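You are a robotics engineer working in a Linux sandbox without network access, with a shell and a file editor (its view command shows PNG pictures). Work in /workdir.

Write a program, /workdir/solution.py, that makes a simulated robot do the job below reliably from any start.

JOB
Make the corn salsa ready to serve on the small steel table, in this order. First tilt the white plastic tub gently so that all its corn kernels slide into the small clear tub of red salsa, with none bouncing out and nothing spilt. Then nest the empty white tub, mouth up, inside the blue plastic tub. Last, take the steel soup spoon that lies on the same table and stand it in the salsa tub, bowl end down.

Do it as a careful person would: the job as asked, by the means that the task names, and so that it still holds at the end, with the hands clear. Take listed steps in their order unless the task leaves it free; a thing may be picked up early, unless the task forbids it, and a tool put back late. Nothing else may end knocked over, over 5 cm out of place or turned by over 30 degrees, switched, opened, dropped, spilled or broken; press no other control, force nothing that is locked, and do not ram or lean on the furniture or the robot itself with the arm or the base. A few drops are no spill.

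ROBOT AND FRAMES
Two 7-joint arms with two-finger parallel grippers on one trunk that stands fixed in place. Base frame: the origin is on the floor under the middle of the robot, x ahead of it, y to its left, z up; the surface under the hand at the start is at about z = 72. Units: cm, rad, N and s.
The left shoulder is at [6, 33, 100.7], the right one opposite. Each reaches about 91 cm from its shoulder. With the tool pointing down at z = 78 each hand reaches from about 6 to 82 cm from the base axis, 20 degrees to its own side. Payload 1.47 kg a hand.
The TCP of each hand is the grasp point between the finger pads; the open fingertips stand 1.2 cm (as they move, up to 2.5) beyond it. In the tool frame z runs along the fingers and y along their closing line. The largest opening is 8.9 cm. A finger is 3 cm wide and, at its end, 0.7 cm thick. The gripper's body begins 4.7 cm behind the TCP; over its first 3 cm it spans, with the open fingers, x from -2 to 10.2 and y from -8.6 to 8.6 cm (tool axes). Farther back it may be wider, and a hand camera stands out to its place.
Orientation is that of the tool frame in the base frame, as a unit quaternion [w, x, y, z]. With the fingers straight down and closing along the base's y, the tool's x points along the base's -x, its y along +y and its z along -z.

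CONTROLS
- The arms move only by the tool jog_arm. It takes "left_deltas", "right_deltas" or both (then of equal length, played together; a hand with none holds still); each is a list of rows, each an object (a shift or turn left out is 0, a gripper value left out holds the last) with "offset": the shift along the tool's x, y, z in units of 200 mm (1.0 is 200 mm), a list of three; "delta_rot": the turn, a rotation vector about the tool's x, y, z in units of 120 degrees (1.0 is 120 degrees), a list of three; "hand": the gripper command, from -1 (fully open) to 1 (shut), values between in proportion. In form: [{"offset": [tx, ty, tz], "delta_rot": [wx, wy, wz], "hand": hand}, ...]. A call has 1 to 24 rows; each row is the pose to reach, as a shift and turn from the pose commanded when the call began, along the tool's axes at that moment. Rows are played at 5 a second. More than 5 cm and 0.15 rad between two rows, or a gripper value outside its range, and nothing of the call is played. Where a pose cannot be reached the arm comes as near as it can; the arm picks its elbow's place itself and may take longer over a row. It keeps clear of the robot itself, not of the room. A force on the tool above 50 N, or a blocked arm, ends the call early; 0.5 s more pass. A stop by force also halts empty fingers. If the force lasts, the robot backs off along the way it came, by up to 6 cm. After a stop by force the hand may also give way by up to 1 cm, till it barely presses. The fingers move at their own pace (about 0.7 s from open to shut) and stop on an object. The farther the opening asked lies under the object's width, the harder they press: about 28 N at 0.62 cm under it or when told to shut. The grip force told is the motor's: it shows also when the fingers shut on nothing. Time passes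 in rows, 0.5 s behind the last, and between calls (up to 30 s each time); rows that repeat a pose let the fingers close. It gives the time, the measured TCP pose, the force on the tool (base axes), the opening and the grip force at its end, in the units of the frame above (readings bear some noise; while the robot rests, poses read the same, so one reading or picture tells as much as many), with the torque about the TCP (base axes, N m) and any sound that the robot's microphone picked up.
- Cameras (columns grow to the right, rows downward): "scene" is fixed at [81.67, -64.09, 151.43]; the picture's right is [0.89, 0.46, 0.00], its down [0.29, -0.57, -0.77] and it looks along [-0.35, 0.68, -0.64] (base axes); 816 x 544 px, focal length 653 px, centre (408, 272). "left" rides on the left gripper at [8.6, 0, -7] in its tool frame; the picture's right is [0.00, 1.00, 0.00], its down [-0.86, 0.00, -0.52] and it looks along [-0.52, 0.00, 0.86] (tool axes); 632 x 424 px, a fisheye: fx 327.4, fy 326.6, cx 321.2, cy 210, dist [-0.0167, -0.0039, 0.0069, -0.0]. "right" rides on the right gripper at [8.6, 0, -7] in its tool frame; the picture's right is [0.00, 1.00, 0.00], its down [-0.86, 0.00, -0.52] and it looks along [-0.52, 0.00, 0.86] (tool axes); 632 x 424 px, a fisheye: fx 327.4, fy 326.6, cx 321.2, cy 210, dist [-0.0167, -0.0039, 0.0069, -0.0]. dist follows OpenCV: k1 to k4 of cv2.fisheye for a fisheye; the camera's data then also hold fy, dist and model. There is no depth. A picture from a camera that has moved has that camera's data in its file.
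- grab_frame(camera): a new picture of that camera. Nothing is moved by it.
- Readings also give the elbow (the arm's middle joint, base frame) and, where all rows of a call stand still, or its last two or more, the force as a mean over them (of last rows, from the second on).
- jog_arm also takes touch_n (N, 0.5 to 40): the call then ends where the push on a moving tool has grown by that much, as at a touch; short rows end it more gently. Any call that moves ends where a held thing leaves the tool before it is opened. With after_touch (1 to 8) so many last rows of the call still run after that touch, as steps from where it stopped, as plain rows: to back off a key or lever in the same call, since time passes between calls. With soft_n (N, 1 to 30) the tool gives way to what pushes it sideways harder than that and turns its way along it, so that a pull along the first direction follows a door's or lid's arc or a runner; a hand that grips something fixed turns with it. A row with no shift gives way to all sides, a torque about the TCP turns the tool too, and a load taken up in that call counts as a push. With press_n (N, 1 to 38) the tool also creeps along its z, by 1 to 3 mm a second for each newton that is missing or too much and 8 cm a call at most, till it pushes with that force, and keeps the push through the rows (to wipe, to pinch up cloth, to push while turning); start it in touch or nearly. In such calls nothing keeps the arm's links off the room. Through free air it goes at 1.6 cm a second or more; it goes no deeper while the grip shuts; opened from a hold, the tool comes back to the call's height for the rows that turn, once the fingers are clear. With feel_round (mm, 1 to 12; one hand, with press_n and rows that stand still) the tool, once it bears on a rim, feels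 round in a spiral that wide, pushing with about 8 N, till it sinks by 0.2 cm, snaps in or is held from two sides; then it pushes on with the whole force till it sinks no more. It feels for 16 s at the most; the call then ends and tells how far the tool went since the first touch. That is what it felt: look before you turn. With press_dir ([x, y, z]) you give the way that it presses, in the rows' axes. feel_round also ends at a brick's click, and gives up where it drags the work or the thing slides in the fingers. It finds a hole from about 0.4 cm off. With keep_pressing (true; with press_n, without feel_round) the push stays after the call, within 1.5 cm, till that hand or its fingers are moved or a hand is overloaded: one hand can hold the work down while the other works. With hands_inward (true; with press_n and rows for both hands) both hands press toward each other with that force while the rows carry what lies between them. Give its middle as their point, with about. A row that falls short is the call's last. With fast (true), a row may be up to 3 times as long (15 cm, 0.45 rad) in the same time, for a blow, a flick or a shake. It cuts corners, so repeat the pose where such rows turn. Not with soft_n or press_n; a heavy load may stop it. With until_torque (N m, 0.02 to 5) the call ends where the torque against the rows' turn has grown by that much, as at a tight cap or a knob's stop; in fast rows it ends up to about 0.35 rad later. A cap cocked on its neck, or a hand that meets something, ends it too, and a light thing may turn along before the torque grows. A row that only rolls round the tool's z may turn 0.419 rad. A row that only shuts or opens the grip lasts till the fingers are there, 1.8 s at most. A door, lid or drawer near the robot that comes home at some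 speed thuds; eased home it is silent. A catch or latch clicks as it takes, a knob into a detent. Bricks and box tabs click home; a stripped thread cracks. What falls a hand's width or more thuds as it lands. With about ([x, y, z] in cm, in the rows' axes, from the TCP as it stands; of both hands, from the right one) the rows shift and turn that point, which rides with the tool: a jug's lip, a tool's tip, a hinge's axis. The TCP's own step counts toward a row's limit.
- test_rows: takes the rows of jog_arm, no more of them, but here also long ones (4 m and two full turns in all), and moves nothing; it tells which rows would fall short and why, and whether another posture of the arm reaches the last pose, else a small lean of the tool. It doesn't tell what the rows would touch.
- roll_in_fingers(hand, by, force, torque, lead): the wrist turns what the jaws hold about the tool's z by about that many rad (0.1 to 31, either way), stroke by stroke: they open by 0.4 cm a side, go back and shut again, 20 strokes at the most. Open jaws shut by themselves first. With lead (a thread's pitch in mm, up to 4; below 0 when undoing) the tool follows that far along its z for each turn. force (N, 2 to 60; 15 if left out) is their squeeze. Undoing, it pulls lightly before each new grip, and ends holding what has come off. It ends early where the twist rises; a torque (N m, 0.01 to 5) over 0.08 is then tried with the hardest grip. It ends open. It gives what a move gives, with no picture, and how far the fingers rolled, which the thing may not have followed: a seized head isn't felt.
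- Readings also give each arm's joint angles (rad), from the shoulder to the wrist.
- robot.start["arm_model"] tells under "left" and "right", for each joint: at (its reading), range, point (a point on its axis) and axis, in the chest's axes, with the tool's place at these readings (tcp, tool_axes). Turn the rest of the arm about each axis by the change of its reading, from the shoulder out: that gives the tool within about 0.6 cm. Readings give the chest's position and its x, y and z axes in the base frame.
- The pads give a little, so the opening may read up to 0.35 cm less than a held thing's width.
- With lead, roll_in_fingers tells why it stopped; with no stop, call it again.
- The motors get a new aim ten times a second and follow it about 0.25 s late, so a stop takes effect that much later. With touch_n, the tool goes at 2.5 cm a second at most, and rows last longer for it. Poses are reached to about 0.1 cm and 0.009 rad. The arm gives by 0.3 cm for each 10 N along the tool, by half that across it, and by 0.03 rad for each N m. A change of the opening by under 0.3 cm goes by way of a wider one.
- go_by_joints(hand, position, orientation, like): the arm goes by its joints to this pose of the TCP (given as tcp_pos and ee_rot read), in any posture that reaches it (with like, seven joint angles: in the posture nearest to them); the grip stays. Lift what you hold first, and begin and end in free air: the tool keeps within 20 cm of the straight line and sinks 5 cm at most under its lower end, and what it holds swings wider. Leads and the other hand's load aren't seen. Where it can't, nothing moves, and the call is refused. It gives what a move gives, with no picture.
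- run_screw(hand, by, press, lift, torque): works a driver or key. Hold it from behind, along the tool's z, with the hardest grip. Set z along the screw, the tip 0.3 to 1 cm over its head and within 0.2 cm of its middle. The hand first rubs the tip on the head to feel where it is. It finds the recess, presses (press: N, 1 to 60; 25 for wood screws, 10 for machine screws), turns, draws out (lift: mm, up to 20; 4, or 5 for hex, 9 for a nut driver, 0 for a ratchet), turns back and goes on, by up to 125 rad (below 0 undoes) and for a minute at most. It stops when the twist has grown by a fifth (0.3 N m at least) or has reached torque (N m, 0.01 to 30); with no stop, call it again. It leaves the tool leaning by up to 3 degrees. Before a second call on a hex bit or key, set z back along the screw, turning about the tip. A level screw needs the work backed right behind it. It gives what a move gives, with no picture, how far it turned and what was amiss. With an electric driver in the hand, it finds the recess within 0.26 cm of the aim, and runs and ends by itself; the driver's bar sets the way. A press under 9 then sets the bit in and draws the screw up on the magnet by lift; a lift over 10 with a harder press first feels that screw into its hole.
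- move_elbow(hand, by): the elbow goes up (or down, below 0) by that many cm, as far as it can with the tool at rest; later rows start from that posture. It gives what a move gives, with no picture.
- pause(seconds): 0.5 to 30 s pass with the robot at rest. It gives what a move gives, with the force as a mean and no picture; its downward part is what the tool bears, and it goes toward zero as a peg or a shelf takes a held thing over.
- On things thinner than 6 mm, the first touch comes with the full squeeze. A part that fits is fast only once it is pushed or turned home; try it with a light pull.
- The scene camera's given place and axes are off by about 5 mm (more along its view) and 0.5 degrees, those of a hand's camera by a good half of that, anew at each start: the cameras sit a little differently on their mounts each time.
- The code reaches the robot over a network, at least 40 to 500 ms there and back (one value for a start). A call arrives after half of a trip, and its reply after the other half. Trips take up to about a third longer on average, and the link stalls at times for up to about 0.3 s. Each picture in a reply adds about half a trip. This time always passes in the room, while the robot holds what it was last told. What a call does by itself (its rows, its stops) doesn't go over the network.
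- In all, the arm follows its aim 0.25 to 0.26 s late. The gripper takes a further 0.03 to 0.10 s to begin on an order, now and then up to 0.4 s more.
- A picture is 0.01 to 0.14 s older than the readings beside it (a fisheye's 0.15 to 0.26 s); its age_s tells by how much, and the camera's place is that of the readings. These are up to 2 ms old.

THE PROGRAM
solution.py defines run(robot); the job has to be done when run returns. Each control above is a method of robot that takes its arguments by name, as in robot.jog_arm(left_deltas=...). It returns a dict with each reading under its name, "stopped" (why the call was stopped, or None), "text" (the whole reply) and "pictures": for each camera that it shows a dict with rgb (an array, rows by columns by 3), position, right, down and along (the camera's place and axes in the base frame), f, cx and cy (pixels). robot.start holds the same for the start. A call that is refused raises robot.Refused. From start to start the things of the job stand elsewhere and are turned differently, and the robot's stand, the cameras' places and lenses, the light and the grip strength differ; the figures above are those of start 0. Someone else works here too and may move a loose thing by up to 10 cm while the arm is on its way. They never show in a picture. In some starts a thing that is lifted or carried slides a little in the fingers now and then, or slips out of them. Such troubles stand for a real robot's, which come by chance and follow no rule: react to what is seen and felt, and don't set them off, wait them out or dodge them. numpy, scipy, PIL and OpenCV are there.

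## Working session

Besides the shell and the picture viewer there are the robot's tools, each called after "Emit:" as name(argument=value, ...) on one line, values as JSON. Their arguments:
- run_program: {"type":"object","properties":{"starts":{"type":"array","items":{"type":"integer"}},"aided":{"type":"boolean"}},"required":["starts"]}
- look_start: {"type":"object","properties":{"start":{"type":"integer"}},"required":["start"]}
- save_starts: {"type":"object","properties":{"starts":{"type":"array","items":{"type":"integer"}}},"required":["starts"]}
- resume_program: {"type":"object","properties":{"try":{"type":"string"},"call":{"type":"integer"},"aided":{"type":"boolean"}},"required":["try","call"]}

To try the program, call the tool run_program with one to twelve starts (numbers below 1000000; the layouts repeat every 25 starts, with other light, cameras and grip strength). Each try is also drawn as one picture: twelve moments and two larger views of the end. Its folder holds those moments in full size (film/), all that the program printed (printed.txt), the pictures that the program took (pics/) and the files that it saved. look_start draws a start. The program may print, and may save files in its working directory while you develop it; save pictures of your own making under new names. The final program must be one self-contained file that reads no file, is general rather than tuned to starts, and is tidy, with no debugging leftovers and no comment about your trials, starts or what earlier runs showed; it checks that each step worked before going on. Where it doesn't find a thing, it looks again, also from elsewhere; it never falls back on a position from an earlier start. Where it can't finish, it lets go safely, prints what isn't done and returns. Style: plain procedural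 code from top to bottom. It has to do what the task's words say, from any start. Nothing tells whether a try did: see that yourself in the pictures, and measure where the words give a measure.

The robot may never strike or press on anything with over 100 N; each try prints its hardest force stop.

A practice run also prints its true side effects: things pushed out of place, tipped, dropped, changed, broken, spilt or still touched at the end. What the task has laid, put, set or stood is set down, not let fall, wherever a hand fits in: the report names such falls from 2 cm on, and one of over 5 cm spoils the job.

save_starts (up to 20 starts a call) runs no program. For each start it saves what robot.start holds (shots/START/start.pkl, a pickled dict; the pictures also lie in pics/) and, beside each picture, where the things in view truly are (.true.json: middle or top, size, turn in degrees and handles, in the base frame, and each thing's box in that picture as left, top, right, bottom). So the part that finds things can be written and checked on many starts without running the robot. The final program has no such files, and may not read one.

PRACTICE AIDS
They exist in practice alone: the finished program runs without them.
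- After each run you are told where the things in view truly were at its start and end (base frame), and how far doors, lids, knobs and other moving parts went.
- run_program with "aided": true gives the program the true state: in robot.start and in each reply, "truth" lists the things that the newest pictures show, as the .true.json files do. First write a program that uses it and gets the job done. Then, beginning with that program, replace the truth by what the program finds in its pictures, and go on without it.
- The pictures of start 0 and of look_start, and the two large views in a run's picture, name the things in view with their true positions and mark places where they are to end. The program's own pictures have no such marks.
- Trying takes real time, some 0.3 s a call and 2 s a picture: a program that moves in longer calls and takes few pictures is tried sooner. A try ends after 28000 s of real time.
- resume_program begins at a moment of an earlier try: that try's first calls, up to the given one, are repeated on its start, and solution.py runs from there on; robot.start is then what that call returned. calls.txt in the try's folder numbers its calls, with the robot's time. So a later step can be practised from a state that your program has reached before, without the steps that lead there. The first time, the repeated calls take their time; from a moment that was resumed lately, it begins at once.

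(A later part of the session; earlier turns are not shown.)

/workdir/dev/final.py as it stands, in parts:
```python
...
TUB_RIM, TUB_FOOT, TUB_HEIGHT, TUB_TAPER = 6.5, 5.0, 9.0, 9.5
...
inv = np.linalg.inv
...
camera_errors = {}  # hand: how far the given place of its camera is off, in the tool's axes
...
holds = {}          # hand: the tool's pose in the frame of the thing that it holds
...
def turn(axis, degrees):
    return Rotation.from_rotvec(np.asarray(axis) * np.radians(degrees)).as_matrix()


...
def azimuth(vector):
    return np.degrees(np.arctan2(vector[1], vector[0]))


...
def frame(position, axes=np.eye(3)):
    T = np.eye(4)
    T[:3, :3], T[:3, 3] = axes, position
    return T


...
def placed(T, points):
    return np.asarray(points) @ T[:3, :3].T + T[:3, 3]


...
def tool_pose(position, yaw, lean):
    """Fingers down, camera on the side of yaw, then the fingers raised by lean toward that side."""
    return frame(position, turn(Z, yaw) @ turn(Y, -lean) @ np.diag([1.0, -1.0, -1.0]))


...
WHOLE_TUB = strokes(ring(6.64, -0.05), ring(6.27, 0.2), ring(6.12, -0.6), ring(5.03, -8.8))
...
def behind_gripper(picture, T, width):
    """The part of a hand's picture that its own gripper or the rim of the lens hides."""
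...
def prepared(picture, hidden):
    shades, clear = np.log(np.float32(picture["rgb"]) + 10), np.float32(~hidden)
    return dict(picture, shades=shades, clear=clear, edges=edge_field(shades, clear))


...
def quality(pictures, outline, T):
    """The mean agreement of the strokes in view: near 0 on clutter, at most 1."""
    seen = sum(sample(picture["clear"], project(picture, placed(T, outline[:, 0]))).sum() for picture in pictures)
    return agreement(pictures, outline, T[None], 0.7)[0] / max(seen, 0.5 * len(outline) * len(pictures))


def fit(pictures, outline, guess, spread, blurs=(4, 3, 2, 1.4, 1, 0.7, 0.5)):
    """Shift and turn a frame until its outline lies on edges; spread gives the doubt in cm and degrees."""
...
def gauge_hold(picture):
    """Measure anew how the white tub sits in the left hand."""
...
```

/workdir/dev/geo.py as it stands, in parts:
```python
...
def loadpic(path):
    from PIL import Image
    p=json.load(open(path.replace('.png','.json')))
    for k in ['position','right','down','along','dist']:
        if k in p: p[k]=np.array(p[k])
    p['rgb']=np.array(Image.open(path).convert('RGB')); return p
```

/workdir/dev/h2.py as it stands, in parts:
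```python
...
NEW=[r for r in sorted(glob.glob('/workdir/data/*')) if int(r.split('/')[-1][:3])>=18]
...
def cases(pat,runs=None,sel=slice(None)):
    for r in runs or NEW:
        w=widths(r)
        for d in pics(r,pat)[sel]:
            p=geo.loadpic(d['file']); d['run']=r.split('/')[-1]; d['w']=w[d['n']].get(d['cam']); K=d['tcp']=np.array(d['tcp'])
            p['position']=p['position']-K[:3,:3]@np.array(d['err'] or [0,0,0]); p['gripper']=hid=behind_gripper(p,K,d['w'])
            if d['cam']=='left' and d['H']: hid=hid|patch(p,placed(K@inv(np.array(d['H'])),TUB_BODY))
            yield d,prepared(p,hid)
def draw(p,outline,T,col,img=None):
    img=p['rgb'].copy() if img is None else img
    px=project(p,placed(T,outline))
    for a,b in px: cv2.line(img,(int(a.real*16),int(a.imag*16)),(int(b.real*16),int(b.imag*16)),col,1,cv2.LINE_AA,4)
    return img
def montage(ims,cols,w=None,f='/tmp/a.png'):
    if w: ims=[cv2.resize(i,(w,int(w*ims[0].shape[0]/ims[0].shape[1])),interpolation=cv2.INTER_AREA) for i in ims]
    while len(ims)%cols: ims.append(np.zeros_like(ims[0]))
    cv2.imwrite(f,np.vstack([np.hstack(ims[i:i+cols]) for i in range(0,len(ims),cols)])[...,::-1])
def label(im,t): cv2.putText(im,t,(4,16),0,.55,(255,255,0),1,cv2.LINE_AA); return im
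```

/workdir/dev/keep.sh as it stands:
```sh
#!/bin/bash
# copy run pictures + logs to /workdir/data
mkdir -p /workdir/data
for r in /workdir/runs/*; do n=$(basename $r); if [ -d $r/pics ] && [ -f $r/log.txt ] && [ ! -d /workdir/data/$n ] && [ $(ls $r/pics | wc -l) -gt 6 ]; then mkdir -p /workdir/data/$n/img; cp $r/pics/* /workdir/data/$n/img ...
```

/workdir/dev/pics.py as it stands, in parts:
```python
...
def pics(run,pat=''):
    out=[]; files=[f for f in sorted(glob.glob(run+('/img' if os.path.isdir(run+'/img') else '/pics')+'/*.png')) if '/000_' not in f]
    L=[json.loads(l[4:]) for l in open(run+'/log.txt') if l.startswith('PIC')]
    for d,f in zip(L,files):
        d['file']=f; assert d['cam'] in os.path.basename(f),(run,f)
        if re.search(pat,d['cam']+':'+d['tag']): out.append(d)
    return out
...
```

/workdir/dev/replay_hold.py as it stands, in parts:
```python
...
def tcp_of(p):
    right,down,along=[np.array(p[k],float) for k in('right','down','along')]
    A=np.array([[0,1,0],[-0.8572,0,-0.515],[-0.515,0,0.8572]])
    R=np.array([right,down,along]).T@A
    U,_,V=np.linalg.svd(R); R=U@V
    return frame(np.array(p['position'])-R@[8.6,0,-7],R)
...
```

```bash
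cd /workdir; bash dev/keep.sh; cat dev/pics.py; cat > /tmp/m.py <<'EOF'
exec(open('/workdir/dev/h2.py').read())
for d in pics('/workdir/data/033_start24','')[:8]:
    p=geo.loadpic(d['file']); K=np.array(d['tcp'])
    C=frame(p['position'],np.array([p['right'],p['down'],p['along']]).T)
    print(d['cam'],(inv(K)@C).round(4).tolist())
EOF
python3 /tmp/m.py
```

```text
import sys,json,glob,os,re
def pics(run,pat=''):
    out=[]; files=[f for f in sorted(glob.glob(run+('/img' if os.path.isdir(run+'/img') else '/pics')+'/*.png')) if '/000_' not in f]
    L=[json.loads(l[4:]) for l in open(run+'/log.txt') if l.startswith('PIC')]
    for d,f in zip(L,files):
        d['file']=f; assert d['cam'] in os.path.basename(f),(run,f)
        if re.search(pat,d['cam']+':'+d['tag']): out.append(d)
    return out
if __name__=='__main__':
    print(' '.join(d['file'] for r in sys.argv[2:] for d in pics(r,sys.argv[1])))
right [[0.001, -0.8573, -0.5149, 8.6354], [1.0, 0.001, -0.0001, 0.0688], [0.0007, -0.5149, 0.8573, -7.0769], [0.0, 0.0, 0.0, 1.0]]
left [[0.0001, -0.8566, -0.5161, 8.445], [1.0, -0.0007, 0.0011, 0.1427], [-0.0013, -0.5161, 0.8565, -7.0603], [0.0, 0.0, 0.0, 1.0]]
left [[0.0001, -0.8566, -0.5161, 8.445], [1.0, -0.0007, 0.0011, 0.1427], [-0.0013, -0.5161, 0.8565, -7.0603], [0.0, 0.0, 0.0, 1.0]]
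left [[-0.0002, -0.8567, -0.516, 8.5352], [1.0, -0.0002, -0.0002, 0.2037], [0.0001, -0.516, 0.8566, -7.0042], [0.0, 0.0, 0.0, 1.0]]
left [[-0.001, -0.8568, -0.5155, 8.5608], [0.9999, -0.0004, -0.001, 0.2214], [0.0006, -0.5156, 0.8568, -6.9863], [0.0, 0.0, 0.0, 1.0]]
left [[-0.0003, -0.8562, -0.5167, 8.5456], [1.0, -0.0006, 0.0001, 0.234], [-0.0004, -0.5167, 0.8562, -6.9796], [0.0, 0.0, 0.0, 1.0]]
left [[-0.0006, -0.8567, -0.5156, 8.6176], [1.0, -0.0003, -0.001, 0.2427], [0.0007, -0.5156, 0.8567, -6.9429], [0.0, 0.0, 0.0, 1.0]]
left [[-0.0004, -0.8566, -0.516, 8.3989], [0.9999, -0.0007, 0.0006, -0.0178], [-0.001, -0.5162, 0.8565, -6.9092], [0.0, 0.0, 0.0, 1.0]]
```

```bash
cd /workdir; cat > /tmp/l.py <<'EOF'
import sys; sys.argv=['x']; __name__='m'
exec(open('/workdir/dev/replay_hold.py').read())
K=[None]; tcp=lambda h:K[0]
camera_errors['left']=np.array([-0.296,-0.259,0.336])
ims=[]
for n in ('064','067','069','075','078','084'):
    p=geo.loadpic(f'runs/031_start24/pics/{n}_left.png'); K[0]=tcp_of(p)
    p['position']=p['position']-K[0][:3,:3]@camera_errors['left']
    pic=prepared(p,behind_gripper(p,K[0],0.8))
    row=[]
    for lean in range(19,37,2):
        H=frame([-0.22,-5.9,-1.08],turn(X,10.8)@tool_pose([0,0,0],0,lean)[:3,:3])
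        o=placed(inv(H),WHOLE_TUB)
        best=max([fit([pic],o,K[0],[s,0.1,s,0.7,0,0.5],blurs=b) for s,b in((0.15,(2,1.4,1,0.7,0.7)),(0.4,(4,3,2,1.4,1,0.7,0.7)))],key=lambda T:quality([pic],o,T))
        row.append('%d:%.2f'%(lean,quality([pic],o,best)))
        if n=='067' and lean in(25,29,31): ims.append(label(draw(pic,o,best,(255,0,0)),row[-1])[100:,:420])
        if lean==31:
            holds['left']=H@inv(best)@K[0]; gauge_hold(pic); e=np.degrees(np.arcsin(holds['left'][0,2]))
    print(n,*row,'from 31 ->%.1f'%e)
montage(ims,3,w=630)
EOF
python3 /tmp/l.py
```

```text
064 19:0.18 21:0.22 23:0.26 25:0.30 27:0.40 29:0.40 31:0.31 33:0.30 35:0.28 from 31 ->28.1
067 19:0.25 21:0.27 23:0.36 25:0.41 27:0.38 29:0.32 31:0.30 33:0.23 35:0.26 from 31 ->27.1
069 19:0.23 21:0.26 23:0.34 25:0.36 27:0.32 29:0.28 31:0.24 33:0.24 35:0.22 from 31 ->25.2
075 19:0.21 21:0.28 23:0.38 25:0.41 27:0.39 29:0.33 31:0.27 33:0.23 35:0.26 from 31 ->24.9
078 19:0.22 21:0.25 23:0.33 25:0.35 27:0.30 29:0.27 31:0.26 33:0.26 35:0.22 from 31 ->24.9
084 19:0.25 21:0.28 23:0.40 25:0.41 27:0.38 29:0.33 31:0.27 33:0.25 35:0.28 from 31 ->27.3
```

View /tmp/a.png

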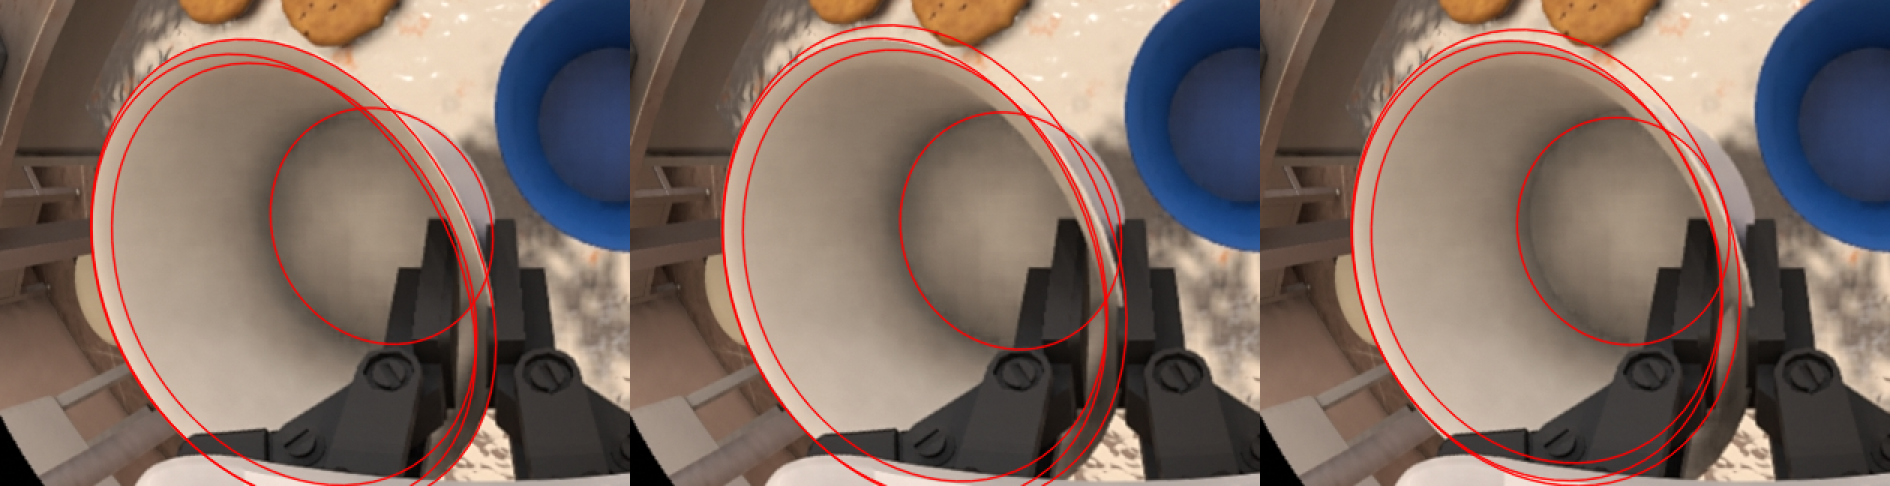

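Emit:
resume_program(try="runs/031_start24", call=93, aided=true)

```text
start 24: the program ran to its end; ended at 201 s after 3 calls; force stops 0; side effects: none; picture: runs/036_start24/film.png
truly, at the start (base frame, cm): plastic tub middle [70.6, 23.2, 76.5], turned -149.0 degrees; salsa tub middle [56.5, -13.4, 77.1], turned 85.0 degrees; plastic tub middle [74.1, 1.5, 76.5], turned 0.0 degrees; soup spoon middle [36.5, -32.7, 72.9], turned 177.0 degrees; tostada middle [34.5, -12.1, 76.5], turned 30.0 degrees; tostada middle [34.8, -12.0, 75.8], turned -20.0 degrees; tostada middle [34.3, -11.6, 75.1], turned -70.0 degrees; sealed chilli powder jar middle [26.0, 3.0, 81.5], turned 90.0 degrees
truly, at the end (base frame, cm): plastic tub middle [71.2, 1.1, 82.8], turned 170.0 degrees; salsa tub middle [56.5, -13.4, 77.1], turned 85.0 degrees; plastic tub middle [70.6, 1.3, 76.5], turned -8.0 degrees; soup spoon middle [37.9, -32.9, 72.9], turned 177.0 degrees; tostada middle [34.5, -12.1, 76.5], turned 30.0 degrees; tostada middle [34.8, -12.0, 75.8], turned -20.0 degrees; tostada middle [34.8, -12.0, 74.4], turned -120.0 degrees; tostada middle [34.2, -12.1, 73.7], turned -170.0 degrees; tostada middle [34.3, -11.6, 75.1], turned -70.0 degrees; tostada middle [34.9, -11.8, 73.0], turned 140.0 degrees; tostada middle [34.1, -11.9, 72.3], turned 90.0 degrees; tortilla middle [66.3, -25.7, 72.2]; foil ball middle [51.0, 20.0, 74.3], turned 120.0 degrees; sealed chilli powder jar middle [26.0, 3.0, 81.5], turned 90.0 degrees; sealed napkin pack middle [42.0, 5.5, 77.0], turned 102.0 degrees
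truly, parts that move: bucket handle turns from 93 (shut) to -93 (open) degrees: 93 at the start, 93 to 93 on the way, 93 at the end
clock: 200.2
left_tcp_pos: [55.03, 32.14, 108.36]
left_ee_rot: [0.23, 0.767, -0.446, 0.4]
left_force: [0.9, -0.4, 1.2]
left_mean force: [0.07, -0.45, -0.37]
left_ft_torque: [0.01, 0.0, 0.0]
left_grip_width: 2.36
left_grip_force: 0.1
left_joint angles: [-0.305, -0.154, -0.038, 2.131, 1.035, 1.201, -1.824]
left_elbow: [6.47, 33.44, 130.37]
right_tcp_pos: [40.03, -32.8, 83.69]
right_ee_rot: [-0.002, 0.996, -0.019, -0.086]
right_force: [0.0, -0.2, 0.0]
right_mean force: [0.19, -0.33, 0.02]
right_ft_torque: [-0.01, 0.01, 0.0]
right_grip_width: 0.0
right_grip_force: 22.6
right_joint angles: [0.003, -0.087, -0.002, 2.524, 0.01, 0.878, 0.035]
right_elbow: [8.6, -32.9, 130.23]
right joints allow a turn about the tool's z of: [2.967, -3.142]
chest position: [0.01, -0.01, 100.7]
chest axes: [[1.0, 0.0, 0.0], [0.0, 1.0, 0.0], [0.0, 0.0, 1.0]]
stopped in row 11 (right hand): the held thing left the tool; the commanded pose is now the measured one
left plastic tub [71.2, 1.1, 82.8] 25 170.0
left salsa tub [56.5, -13.4, 77.1] 0 85.0
left plastic tub [70.6, 1.3, 76.5] 0 -8.0
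left soup spoon [37.9, -32.9, 72.9] 0 177.0
right plastic tub [71.2, 1.1, 82.8] 25 170.0
right salsa tub [56.5, -13.4, 77.1] 0 85.0
right plastic tub [70.6, 1.3, 76.5] 0 -8.0
right soup spoon [37.9, -32.9, 72.9] 0 177.0
scene plastic tub [71.2, 1.1, 82.8] 25 170.0
scene salsa tub [56.5, -13.4, 77.1] 0 85.0
scene plastic tub [70.6, 1.3, 76.5] 0 -8.0
scene soup spoon [37.9, -32.9, 72.9] 0 177.0
```

Emit:
resume_program(try="runs/031_start24", call=116, aided=true)

```text
start 24: the program ran to its end; ended at 246 s after 3 calls; force stops 0; side effects: none; picture: runs/037_start24/film.png
truly, at the start (base frame, cm): plastic tub middle [70.6, 23.2, 76.5], turned -149.0 degrees; salsa tub middle [56.5, -13.4, 77.1], turned 85.0 degrees; plastic tub middle [74.1, 1.5, 76.5], turned 0.0 degrees; soup spoon middle [36.5, -32.7, 72.9], turned 177.0 degrees; tostada middle [34.5, -12.1, 76.5], turned 30.0 degrees; tostada middle [34.8, -12.0, 75.8], turned -20.0 degrees; tostada middle [34.3, -11.6, 75.1], turned -70.0 degrees; sealed chilli powder jar middle [26.0, 3.0, 81.5], turned 90.0 degrees
truly, at the end (base frame, cm): plastic tub middle [71.2, 1.1, 82.8], turned 170.0 degrees; salsa tub middle [56.5, -13.4, 77.1], turned 85.0 degrees; plastic tub middle [70.6, 1.3, 76.5], turned -8.0 degrees; soup spoon middle [37.9, -32.9, 72.9], turned 177.0 degrees; tostada middle [34.5, -12.1, 76.5], turned 30.0 degrees; tostada middle [34.8, -12.0, 75.8], turned -20.0 degrees; tostada middle [34.8, -12.0, 74.4], turned -120.0 degrees; tostada middle [34.3, -11.6, 75.1], turned -70.0 degrees; tostada middle [34.2, -12.1, 73.7], turned -170.0 degrees; tostada middle [34.9, -11.8, 73.0], turned 140.0 degrees; tostada middle [34.1, -11.9, 72.3], turned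 90.0 degrees; tortilla middle [66.3, -25.7, 72.2]; foil ball middle [51.0, 20.0, 74.3], turned 120.0 degrees; sealed chilli powder jar middle [26.0, 3.0, 81.5], turned 90.0 degrees; sealed napkin pack middle [42.0, 5.5, 77.0], turned 102.0 degrees
clock: 245.2
left_tcp_pos: [55.03, 32.14, 108.36]
left_ee_rot: [0.23, 0.767, -0.446, 0.4]
left_force: [0.9, -0.4, 1.2]
left_mean force: [0.07, -0.3, -0.25]
left_ft_torque: [0.01, 0.0, 0.0]
left_grip_width: 2.36
left_grip_force: 0.1
left_joint angles: [-0.305, -0.154, -0.04, 2.131, 1.035, 1.201, -1.824]
left_elbow: [6.47, 33.44, 130.37]
right_tcp_pos: [40.5, -32.92, 85.78]
right_ee_rot: [-0.002, 0.996, -0.027, -0.089]
right_force: [0.0, -0.2, 0.0]
right_mean force: [0.2, -0.23, -0.01]
right_ft_torque: [-0.01, 0.01, 0.0]
right_grip_width: 0.0
right_grip_force: 19.9
right_joint angles: [-0.098, -0.117, 0.096, 2.48, 0.023, 0.955, 0.035]
right_elbow: [7.7, -32.6, 130.33]
right joints allow a turn about the tool's z of: [2.967, -3.142]
chest position: [0.01, -0.01, 100.7]
chest axes: [[1.0, 0.0, 0.0], [0.0, 1.0, 0.0], [0.0, 0.0, 1.0]]
left plastic tub [71.2, 1.1, 82.8] 25 170.0
left salsa tub [56.5, -13.4, 77.1] 0 85.0
left plastic tub [70.6, 1.3, 76.5] 0 -8.0
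left soup spoon [37.9, -32.9, 72.9] 0 177.0
right plastic tub [71.2, 1.1, 82.8] 25 170.0
right salsa tub [56.5, -13.4, 77.1] 0 85.0
right plastic tub [70.6, 1.3, 76.5] 0 -8.0
right soup spoon [37.9, -32.9, 72.9] 0 177.0
scene plastic tub [71.2, 1.1, 82.8] 25 170.0
scene salsa tub [56.5, -13.4, 77.1] 0 85.0
scene plastic tub [70.6, 1.3, 76.5] 0 -8.0
scene soup spoon [37.9, -32.9, 72.9] 0 177.0
```

Emit:
resume_program(try="runs/031_start24", call=117, aided=true)

```text
start 24: the program ran to its end; ended at 248 s after 3 calls; force stops 0; side effects: none; picture: runs/038_start24/film.png
truly, at the start (base frame, cm): plastic tub middle [70.6, 23.2, 76.5], turned -149.0 degrees; salsa tub middle [56.5, -13.4, 77.1], turned 85.0 degrees; plastic tub middle [74.1, 1.5, 76.5], turned 0.0 degrees; soup spoon middle [36.5, -32.7, 72.9], turned 177.0 degrees; tostada middle [34.5, -12.1, 76.5], turned 30.0 degrees; tostada middle [34.8, -12.0, 75.8], turned -20.0 degrees; tostada middle [34.3, -11.6, 75.1], turned -70.0 degrees; sealed chilli powder jar middle [26.0, 3.0, 81.5], turned 90.0 degrees
truly, at the end (base frame, cm): plastic tub middle [71.2, 1.1, 82.8], turned 170.0 degrees; salsa tub middle [56.5, -13.4, 77.1], turned 85.0 degrees; plastic tub middle [70.6, 1.3, 76.5], turned -8.0 degrees; soup spoon middle [37.9, -32.9, 72.9], turned 177.0 degrees; tostada middle [34.5, -12.1, 76.5], turned 30.0 degrees; tostada middle [34.8, -12.0, 75.8], turned -20.0 degrees; tostada middle [34.3, -11.6, 75.1], turned -70.0 degrees; tostada middle [34.8, -12.0, 74.4], turned -120.0 degrees; tostada middle [34.2, -12.1, 73.7], turned -170.0 degrees; tostada middle [34.9, -11.8, 73.0], turned 140.0 degrees; tostada middle [34.1, -11.9, 72.3], turned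 90.0 degrees; foil ball middle [51.0, 20.0, 74.3], turned 120.0 degrees; tortilla middle [66.3, -25.7, 72.2]; sealed chilli powder jar middle [26.0, 3.0, 81.5], turned 90.0 degrees; sealed napkin pack middle [42.0, 5.5, 77.0], turned 102.0 degrees
clock: 247.4
left_tcp_pos: [55.03, 32.14, 108.36]
left_ee_rot: [0.23, 0.767, -0.446, 0.4]
left_force: [0.9, -0.4, 1.2]
left_mean force: [0.07, -0.3, -0.25]
left_ft_torque: [0.01, 0.0, 0.0]
left_grip_width: 2.36
left_grip_force: 0.1
left_joint angles: [-0.305, -0.154, -0.04, 2.131, 1.035, 1.201, -1.824]
left_elbow: [6.47, 33.44, 130.37]
right_tcp_pos: [40.46, -32.79, 98.87]
right_ee_rot: [-0.001, 0.996, -0.026, -0.086]
right_force: [0.0, -0.2, 0.0]
right_mean force: [0.09, -0.24, 0.09]
right_ft_torque: [-0.01, 0.01, 0.0]
right_grip_width: 0.0
right_grip_force: 19.9
right_joint angles: [-0.093, -0.297, 0.084, 2.253, 0.03, 1.354, 0.03]
right_elbow: [2.4, -32.1, 130.23]
right joints allow a turn about the tool's z of: [3.142, -3.142]
chest position: [0.01, -0.01, 100.7]
chest axes: [[1.0, 0.0, 0.0], [0.0, 1.0, 0.0], [0.0, 0.0, 1.0]]
left plastic tub [71.2, 1.1, 82.8] 25 170.0
left salsa tub [56.5, -13.4, 77.1] 0 85.0
left plastic tub [70.6, 1.3, 76.5] 0 -8.0
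left soup spoon [37.9, -32.9, 72.9] 0 177.0
right plastic tub [71.2, 1.1, 82.8] 25 170.0
right salsa tub [56.5, -13.4, 77.1] 0 85.0
right plastic tub [70.6, 1.3, 76.5] 0 -8.0
right soup spoon [37.9, -32.9, 72.9] 0 177.0
scene plastic tub [71.2, 1.1, 82.8] 25 170.0
scene salsa tub [56.5, -13.4, 77.1] 0 85.0
scene plastic tub [70.6, 1.3, 76.5] 0 -8.0
scene soup spoon [37.9, -32.9, 72.9] 0 177.0
```

```bash
cd /workdir; python3 - <<'EOF'
import cv2,glob,numpy as np
sel=[f'runs/031_start24/pics/{n}_right.png' for n in ('116','142','169','176','178','183')]
ims=[cv2.putText(cv2.imread(f),f[-13:],(10,25),0,0.8,(0,255,255),2) for f in sel]
cv2.imwrite('/tmp/a.png',np.vstack([np.hstack(ims[i:i+3]) for i in (0,3)]))
EOF
```

```text
(no output)
```

View /tmp/a.png

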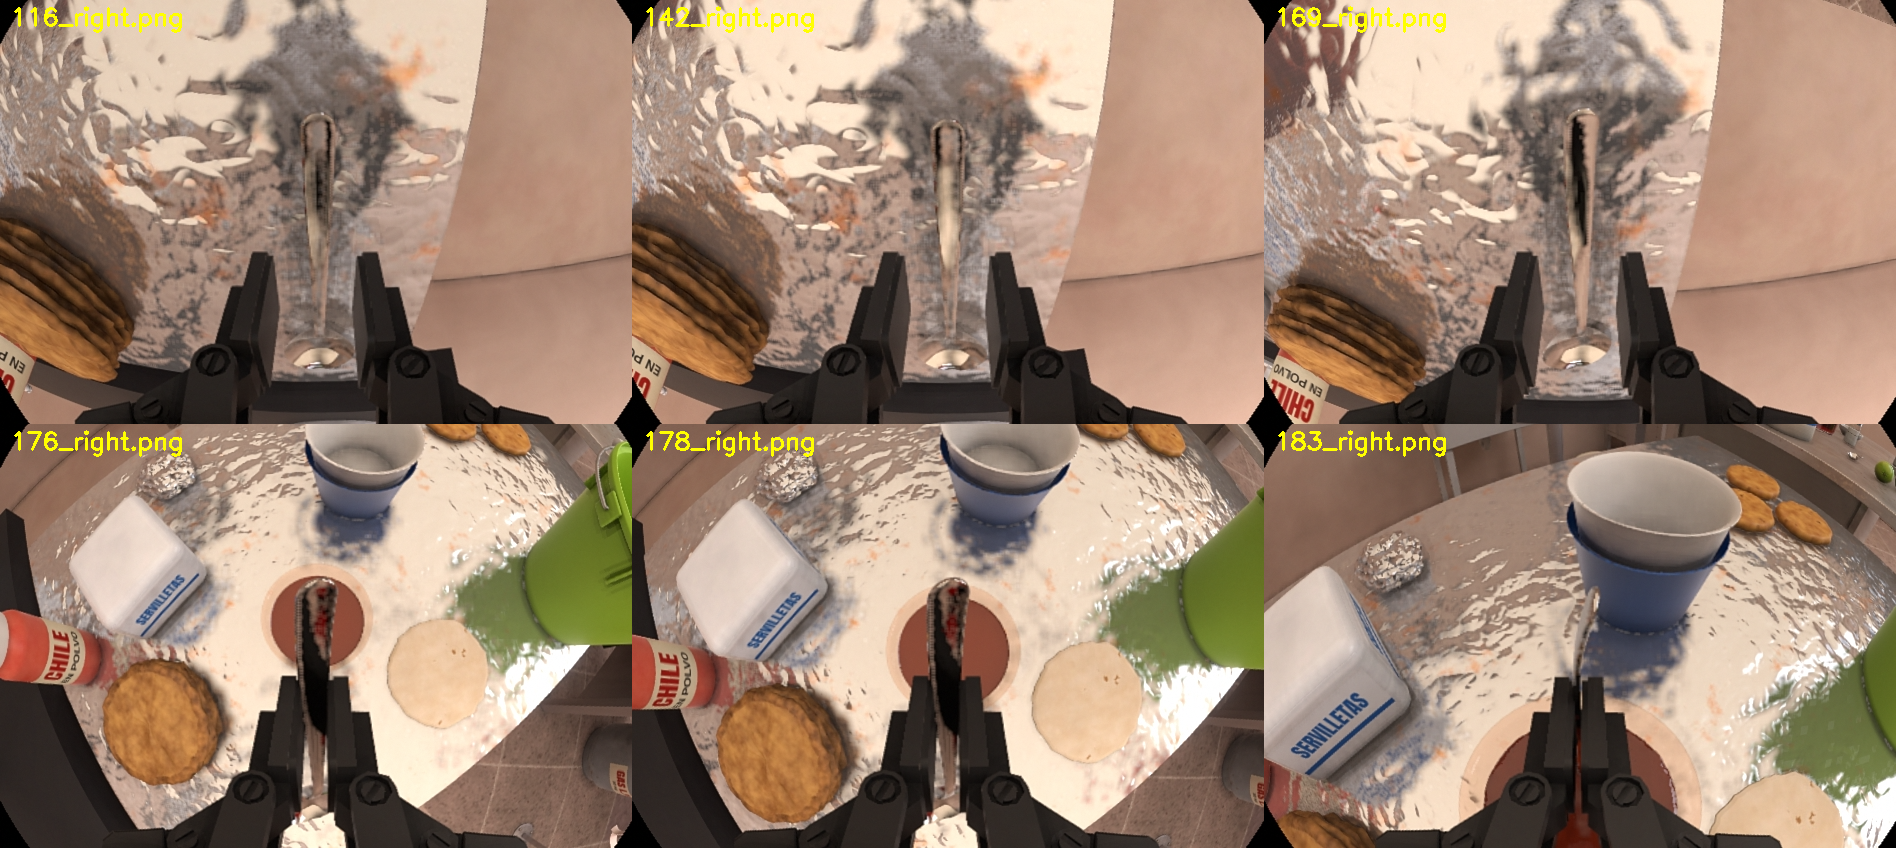

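```bash
cd /workdir; nproc; cat > dev/bench_hold.py <<'EOF'
exec(open('/workdir/dev/h2.py').read())
import multiprocessing as mp, pickle
cv2.setNumThreads(1)
def old(pic,K,H):
    o=placed(inv(H),WHOLE_TUB)
    fits=[fit([pic],o,K,[0.1,0.08,0.1,0.5,1,0.5],blurs=(2,1.4,1,0.7))]
    fits+=[fit([pic],o,K,[s,0.05,s,0.3,12*s,0.3],blurs=(8,6,4,3,2,1.4,1,0.7)) for s in(0.5,1.0)]
    return o,fits
def multi(offs,spread,blurs,wide=True):
    def f(pic,K,H):
        o=placed(inv(H),WHOLE_TUB)
        fits=[fit([pic],o,K@frame([0,0,0],turn(Y,a)),spread,blurs=blurs) for a in offs]
        if wide: fits+=[fit([pic],o,K,[s,0.05,s,0.3,12*s,0.3],blurs=(8,6,4,3,2,1.4,1,0.7)) for s in(1.0,)]
        return o,fits
    return f
V={'old':old,
 'm5':multi((-10,-5,0,5,10),[0.2,0.08,0.2,0.5,2,0.5],(3,2,1.4,1,0.7)),
 'm7':multi(range(-12,13,4),[0.15,0.08,0.15,0.5,1.5,0.5],(2,1.4,1,0.7)),
 'm7b':multi(range(-12,13,4),[0.3,0.08,0.3,0.5,1.5,0.5],(4,3,2,1.4,1,0.7),False),
 'm7c':multi(range(-12,13,4),[0.3,0.08,0.3,0.5,1.5,0.5],(3,2,1.4,1,0.7)),
}
def go(f,pic,K,H):
    t=time.process_time(); o,fits=f(pic,K,H); q=[quality([pic],o,T) for T in fits]; b=fits[int(np.argmax(q))]
    hold=H@inv(b)@K
    return frame([0,0,0],turn(Z,-90-azimuth(hold[:3,1])))@hold,max(q),time.process_time()-t
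def work(job):
    r,i=job
    d,p=next(cases('left:.*(nest_tub|pour_corn)',[r],slice(i,i+1)))
    if not d['H']: return None
    pic=prepared(p,p['gripper']); K=d['tcp']; H=np.array(d['H'])
    ref,qr,_=go(V['m7c'],pic,K,H); ref,qr,_=go(V['m7'],pic,K,ref)
    if qr<0.25: return None
    rng=np.random.default_rng(i+sum(map(ord,r))); out=[]
    for k in range(2):
        a=rng.choice([-1,1])*rng.uniform(0,13); s=rng.normal(0,[0.25,0.05,0.25])
        P=ref@frame(s,turn(Y,a)@turn(X,rng.normal(0,0.5)))
        for n,f in V.items():
            Hn,q,t=go(f,pic,K,P)
            e=max(np.linalg.norm(placed(inv(Hn),[0,0,z])-placed(inv(ref),[0,0,z])) for z in(0,-9))
            out.append((n,e,q-qr,t,a,d['file']))
    return out
if __name__=='__main__':
    jobs=[(r,i) for r in NEW for i in range(len(pics(r,'left:.*(nest_tub|pour_corn)')))]
    rng=np.random.default_rng(0); print(len(jobs)); jobs=[jobs[i] for i in rng.permutation(len(jobs))[:int(sys.argv[1])]]
    R=sum([o for o in mp.Pool().map(work,jobs,1) if o],[])
    pickle.dump(R,open('/tmp/R.pkl','wb'))
    for n in V:
        e=np.array([r[1] for r in R if r[0]==n]); print(n,len(e),'>0.3: %d >0.5: %d >1: %d'%((e>.3).sum(),(e>.5).sum(),(e>1).sum()),'max %.2f t %.2f'%(e.max(),np.mean([r[3] for r in R if r[0]==n])))
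EOF
OMP_NUM_THREADS=1 OPENBLAS_NUM_THREADS=1 timeout 560 python3 dev/bench_hold.py 100
```

```text
2
667
old 154 >0.3: 3 >0.5: 0 >1: 0 max 0.40 t 0.52
m5 154 >0.3: 1 >0.5: 0 >1: 0 max 0.32 t 0.84
m7 154 >0.3: 2 >0.5: 0 >1: 0 max 0.40 t 0.90
m7b 154 >0.3: 1 >0.5: 0 >1: 0 max 0.39 t 1.06
m7c 154 >0.3: 2 >0.5: 0 >1: 0 max 0.36 t 1.09
```

```bash
cd /workdir; cat > /tmp/l2.py <<'EOF'
import sys; __name__='m'
exec(open('/workdir/dev/replay_hold.py').read())
exec(open('/workdir/dev/bench_hold.py').read())
rng=np.random.default_rng(1)
seq=('057','064','067','069','075','078','084'); true=(34.5,28.2,25,25,25,25,25)
P=[geo.loadpic(f'runs/031_start24/pics/{n}_left.png') for n in seq]
for trial in range(6):
    err=np.array([-0.296,-0.259,0.336])+rng.normal(0,0.08,3)
    pcs=[]
    for p in P:
        K=tcp_of(p)@frame(rng.normal(0,0.08,3)); p=dict(p); p['position']=p['position']-K[:3,:3]@err
        pcs.append((prepared(p,behind_gripper(p,K,0.8)),K))
    for n in ('old','m5','m7','m7b'):
        H=frame([-0.34,-5.91,-1.16],turn(X,10.4)@tool_pose([0,0,0],0,34.5)[:3,:3]); row=[]
        for (pic,K),t in zip(pcs,true):
            H,q,_=go(V[n],pic,K,H); row.append('%5.1f(%.2f)'%(np.degrees(np.arcsin(H[0,2]))-t,q))
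        print(trial,'%4s'%n,*row,flush=True)
EOF
OMP_NUM_THREADS=1 python3 /tmp/l2.py
```

```text
0  old   0.1(0.52)   0.0(0.41)  -0.0(0.42)   0.2(0.36)   0.1(0.41)   0.0(0.34)  -0.2(0.41)
0   m5   0.2(0.52)   0.0(0.41)  -0.0(0.42)  -0.0(0.36)   0.1(0.41)  -0.1(0.34)   0.3(0.41)
0   m7   0.1(0.52)  -0.0(0.41)  -0.1(0.42)   0.2(0.36)   0.1(0.41)   0.1(0.35)  -0.1(0.42)
0  m7b   0.2(0.52)  -0.1(0.41)  -0.0(0.42)   0.1(0.36)   0.1(0.41)   0.0(0.35)  -0.4(0.42)
1  old   0.2(0.51)   0.0(0.40)   0.1(0.40)   0.4(0.35)   0.2(0.40)  -1.4(0.35)  -0.8(0.42)
1   m5   0.0(0.52)   0.1(0.40)  -0.8(0.40)  -0.8(0.35)  -0.7(0.41)  -1.4(0.35)  -0.7(0.42)
1   m7   0.4(0.50)  -0.1(0.40)   0.1(0.40)  -0.8(0.35)  -0.7(0.41)  -1.5(0.35)  -0.8(0.42)
1  m7b   0.1(0.51)   0.1(0.40)   0.1(0.40)   0.4(0.35)  -0.6(0.41)  -1.2(0.35)  -0.5(0.42)
2  old   0.2(0.51)  -0.0(0.42)  -0.0(0.41)  -0.0(0.36)  -0.0(0.42)   0.0(0.34)   0.1(0.41)
2   m5   0.0(0.52)  -0.0(0.42)   0.0(0.41)  -0.1(0.35)  -0.0(0.41)   0.1(0.34)  -0.2(0.42)
2   m7  -0.0(0.52)  -0.1(0.42)   0.0(0.41)   0.1(0.36)   0.0(0.42)  -0.0(0.34)  -0.3(0.41)
2  m7b   0.0(0.53)   0.0(0.42)  -0.0(0.41)   0.3(0.36)   0.0(0.41)  -0.0(0.35)  -0.3(0.42)
3  old   0.1(0.53)  -0.1(0.41)   0.1(0.41)   0.3(0.35)   0.1(0.42)  -0.0(0.35)   0.1(0.41)
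3   m5   0.2(0.54)  -0.1(0.41)   0.1(0.41)   0.2(0.36)   0.0(0.42)   0.0(0.35)  -0.1(0.41)
3   m7   0.1(0.53)  -0.1(0.41)   0.1(0.41)  -0.0(0.36)   0.1(0.42)  -0.1(0.35)   0.1(0.41)
3  m7b   0.0(0.54)   0.0(0.41)   0.1(0.41)   0.2(0.36)  -0.0(0.42)   0.1(0.35)  -0.1(0.41)
4  old   0.2(0.54)   0.1(0.42)   0.0(0.41)   0.5(0.35)   0.1(0.41)  -0.6(0.34)   0.4(0.40)
4   m5   0.1(0.54)   0.2(0.42)   0.1(0.41)   0.2(0.36)   0.1(0.41)  -0.7(0.34)   0.3(0.40)
4   m7   0.0(0.54)   0.1(0.42)   0.2(0.41)   0.4(0.35)   0.1(0.41)  -0.0(0.34)   0.3(0.40)
4  m7b   0.2(0.54)   0.1(0.41)   0.0(0.41)   0.3(0.36)   0.0(0.41)  -0.4(0.34)  -1.0(0.42)
5  old  -0.0(0.53)   0.0(0.40)   0.1(0.40)   0.4(0.34)   0.1(0.40)  -0.9(0.34)  -0.6(0.41)
5   m5   0.1(0.53)   0.2(0.41)   0.1(0.40)   0.4(0.34)   0.2(0.40)  -0.6(0.35)  -1.0(0.42)
5   m7   0.3(0.52)   0.2(0.41)  -0.1(0.40)  -0.9(0.35)  -0.0(0.39)  -0.8(0.35)  -0.6(0.41)
5  m7b   0.2(0.53)   0.2(0.41)  -0.8(0.40)  -0.7(0.35)   0.1(0.40)  -0.7(0.35)  -0.7(0.41)
```

```bash
cd /workdir; cat > /tmp/l3.py <<'EOF'
import sys; __name__='m'
exec(open('/workdir/dev/replay_hold.py').read())
exec(open('/workdir/dev/bench_hold.py').read())
err=np.array([-0.296,-0.259,0.336]); ims=[]
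for prev,n,blue in (('067','069',[74.16,1.2]),('075','078',[73.7,1.0]),('084','086',[73.1,0.7])):
    K=tcp_of(geo.loadpic(f'runs/031_start24/pics/{n}_left.png'))
    H=inv(frame([*blue,92.5]))@K; H=frame([0,0,0],turn(Z,-90-azimuth(H[:3,1])))@H
    print(prev,'lean %.1f roll %.1f'%(np.degrees(np.arcsin(H[0,2])),np.degrees(np.arcsin(H[2,1]))),H[:3,3].round(2))
    p=geo.loadpic(f'runs/031_start24/pics/{prev}_left.png'); K=tcp_of(p); p['position']=p['position']-K[:3,:3]@err
    pic=prepared(p,behind_gripper(p,K,0.8))
    ims.append(label(draw(pic,WHOLE_TUB,K@inv(H),(255,0,0)),prev+' q %.2f'%quality([pic],WHOLE_TUB,K@inv(H)))[:,:420])
    for v in V:
        G,q,_=go(V[v],pic,K,H); print('   ',v,'q %.2f lean %.1f roll %.1f'%(q,np.degrees(np.arcsin(G[0,2])),np.degrees(np.arcsin(G[2,1]))),G[:3,3].round(2))
montage(ims,3,w=630)
EOF
OMP_NUM_THREADS=1 python3 /tmp/l3.py; grep -h "  hold" data/*/log.txt | awk '{print $7}' | python3 -c "
import sys,numpy as np
v=np.array([float(x) for x in sys.stdin]); print('roll',len(v),np.percentile(v,[0,1,5,25,50,75,95,99,100]))"
```

```text
067 lean 28.8 roll -8.2 [-0.68 -6.59 -0.24]
    old q 0.37 lean 27.7 roll -6.6 [-0.4  -6.52  0.19]
    m5 q 0.37 lean 27.7 roll -6.6 [-0.4  -6.52  0.19]
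    m7 q 0.37 lean 27.7 roll -6.6 [-0.4  -6.52  0.19]
    m7b q 0.37 lean 27.2 roll -7.1 [-0.39 -6.49  0.07]
    m7c q 0.37 lean 27.7 roll -6.6 [-0.4  -6.52  0.19]
075 lean 27.8 roll -6.9 [-0.45 -6.68  0.16]
    old q 0.37 lean 28.0 roll -6.9 [-0.42 -6.55  0.19]
    m5 q 0.37 lean 27.9 roll -7.0 [-0.41 -6.54  0.17]
    m7 q 0.37 lean 27.8 roll -6.9 [-0.42 -6.55  0.18]
    m7b q 0.37 lean 27.8 roll -6.9 [-0.41 -6.54  0.19]
    m7c q 0.37 lean 28.1 roll -7.1 [-0.42 -6.53  0.14]
084 lean 27.3 roll -6.9 [-0.44 -6.56  0.2 ]
    old q 0.37 lean 27.6 roll -7.2 [-0.41 -6.51  0.09]
    m5 q 0.38 lean 27.8 roll -7.3 [-0.42 -6.52  0.06]
    m7 q 0.37 lean 27.5 roll -7.3 [-0.4  -6.49  0.05]
    m7b q 0.38 lean 27.6 roll -7.2 [-0.41 -6.51  0.09]
    m7c q 0.38 lean 27.4 roll -7.1 [-0.4  -6.51  0.11]
roll 484 [-13.    -12.5   -11.7   -10.9   -10.5   -10.1    -9.1    -8.683  -8.   ]
```

View /tmp/a.png

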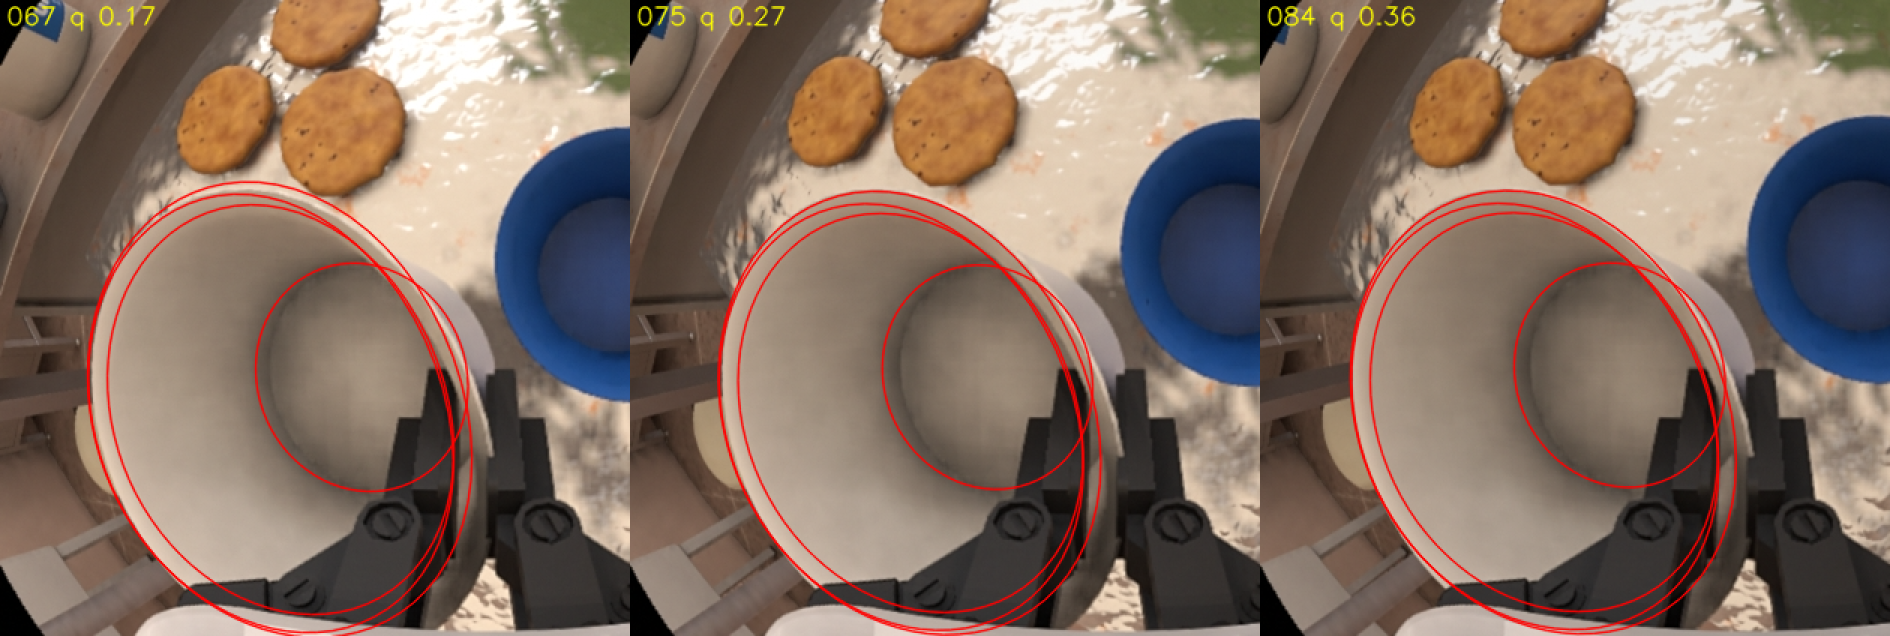

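```bash
cd /workdir; cat > /tmp/r.py <<'EOF'
exec(open('/workdir/dev/h2.py').read())
WALL=frame([0,-6.1,0],turn(X,TUB_TAPER)); v=[]
for r in NEW:
    for d in pics(r,'left:.*(nest_tub|pour_corn)'):
        if d['H'] and 'take_tub' not in d['tag']:
            W=inv(WALL)@np.array(d['H']); v.append([*W[:3,3],np.degrees(np.arcsin(W[2,1])),np.degrees(np.arcsin(W[0,2]))])
print(np.percentile(v,[0,1,5,25,50,75,95,99,100],axis=0).round(2))
EOF
python3 /tmp/r.py; cat >> /tmp/x.txt <<'EOF'
EOF
python3 - <<'EOF'
s=open('/workdir/dev/bench_hold.py').read()
s=s.replace("V={'old':old,","""WALL=frame([0,-6.1,0],turn(X,TUB_TAPER+1))
def pinched(offs,spread,blurs,wide=(1.0,)):
    def f(pic,K,H):
        W=inv(WALL)@H; lean=np.degrees(np.arcsin(W[0,2]))
        o=placed(inv(H),WHOLE_TUB)
        G=lambda a:K@inv(WALL@tool_pose(W[:3,3]*[1,0,1],0,lean+a))@H
        def fit2(a,spread,blurs):
            N=WALL@tool_pose(W[:3,3]*[1,0,1],0,lean+a)
            return fit([pic],placed(inv(N),WHOLE_TUB),K,spread,blurs=blurs)@inv(N)@H
        fits=[fit2(a,spread,blurs) for a in offs]
        fits+=[fit2(0,[s,0.05,s,0.3,12*s,0.3],(8,6,4,3,2,1.4,1,0.7)) for s in wide]
        return o,fits
    return f
V={'old':old,
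 'p1':pinched((0,),[0.15,0.1,0.15,0.8,1,0.5],(3,2,1.4,1,0.7),(0.5,1.0)),
 'p3':pinched((-6,0,6),[0.2,0.1,0.2,0.8,2,0.5],(3,2,1.4,1,0.7)),
 'p5':pinched((-10,-5,0,5,10),[0.2,0.1,0.2,0.8,2,0.5],(3,2,1.4,1,0.7)),
 'p5b':pinched((-10,-5,0,5,10),[0.25,0.1,0.25,0.8,2,0.5],(4,3,2,1.4,1,0.7)),
""").replace("for n,f in V.items():","for n,f in [(n,V[n]) for n in USE]:").replace("for n in V:\n        e=","for n in USE:\n        e=").replace("def go(","USE=('old','p1','p3','p5','p5b')\ndef go(")
open('/workdir/dev/bench_hold.py','w').write(s)
EOF
sed -i 's/for v in V:/for v in USE:/' /tmp/l3.py; OMP_NUM_THREADS=1 python3 /tmp/l3.py; OMP_NUM_THREADS=1 OPENBLAS_NUM_THREADS=1 timeout 480 python3 dev/bench_hold.py 80
```

```text
[[-0.7  -0.38 -1.86 -3.49 14.32]
 [-0.59 -0.33 -1.82 -3.01 18.  ]
 [-0.48 -0.27 -1.56 -2.22 22.91]
 [-0.36 -0.14 -1.23 -1.4  32.  ]
 [-0.29 -0.05 -1.1  -1.01 34.17]
 [-0.25  0.04 -0.95 -0.54 34.69]
 [-0.12  0.14 -0.72  0.43 35.58]
 [-0.08  0.23 -0.6   0.85 52.68]
 [ 0.03  0.39 -0.39  1.48 53.59]]
067 lean 28.8 roll -8.2 [-0.68 -6.59 -0.24]
    old q 0.37 lean 27.7 roll -6.6 [-0.4  -6.52  0.19]
    p1 q 0.41 lean 24.9 roll -11.1 [-0.21 -5.88 -1.13]
    p3 q 0.41 lean 24.9 roll -11.1 [-0.21 -5.88 -1.11]
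    p5 q 0.41 lean 24.9 roll -11.1 [-0.21 -5.88 -1.11]
    p5b q 0.41 lean 24.9 roll -11.2 [-0.21 -5.86 -1.18]
075 lean 27.8 roll -6.9 [-0.45 -6.68  0.16]
    old q 0.37 lean 28.0 roll -6.9 [-0.42 -6.55  0.19]
    p1 q 0.41 lean 25.0 roll -10.8 [-0.21 -5.91 -1.03]
    p3 q 0.40 lean 25.0 roll -10.8 [-0.23 -5.91 -1.03]
    p5 q 0.40 lean 25.0 roll -10.8 [-0.23 -5.91 -1.03]
    p5b q 0.40 lean 25.0 roll -10.8 [-0.23 -5.91 -1.03]
084 lean 27.3 roll -6.9 [-0.44 -6.56  0.2 ]
    old q 0.37 lean 27.6 roll -7.2 [-0.41 -6.51  0.09]
    p1 q 0.42 lean 24.8 roll -11.4 [-0.2  -5.85 -1.2 ]
    p3 q 0.41 lean 24.9 roll -10.9 [-0.21 -5.91 -1.04]
    p5 q 0.41 lean 24.9 roll -10.9 [-0.21 -5.91 -1.04]
    p5b q 0.41 lean 25.2 roll -11.1 [-0.21 -5.92 -1.08]
667
old 124 >0.3: 3 >0.5: 0 >1: 0 max 0.40 t 0.51
p1 124 >0.3: 7 >0.5: 0 >1: 0 max 0.41 t 0.54
p3 124 >0.3: 2 >0.5: 0 >1: 0 max 0.37 t 0.57
p5 124 >0.3: 2 >0.5: 0 >1: 0 max 0.38 t 0.82
p5b 124 >0.3: 3 >0.5: 0 >1: 0 max 0.41 t 0.96
```

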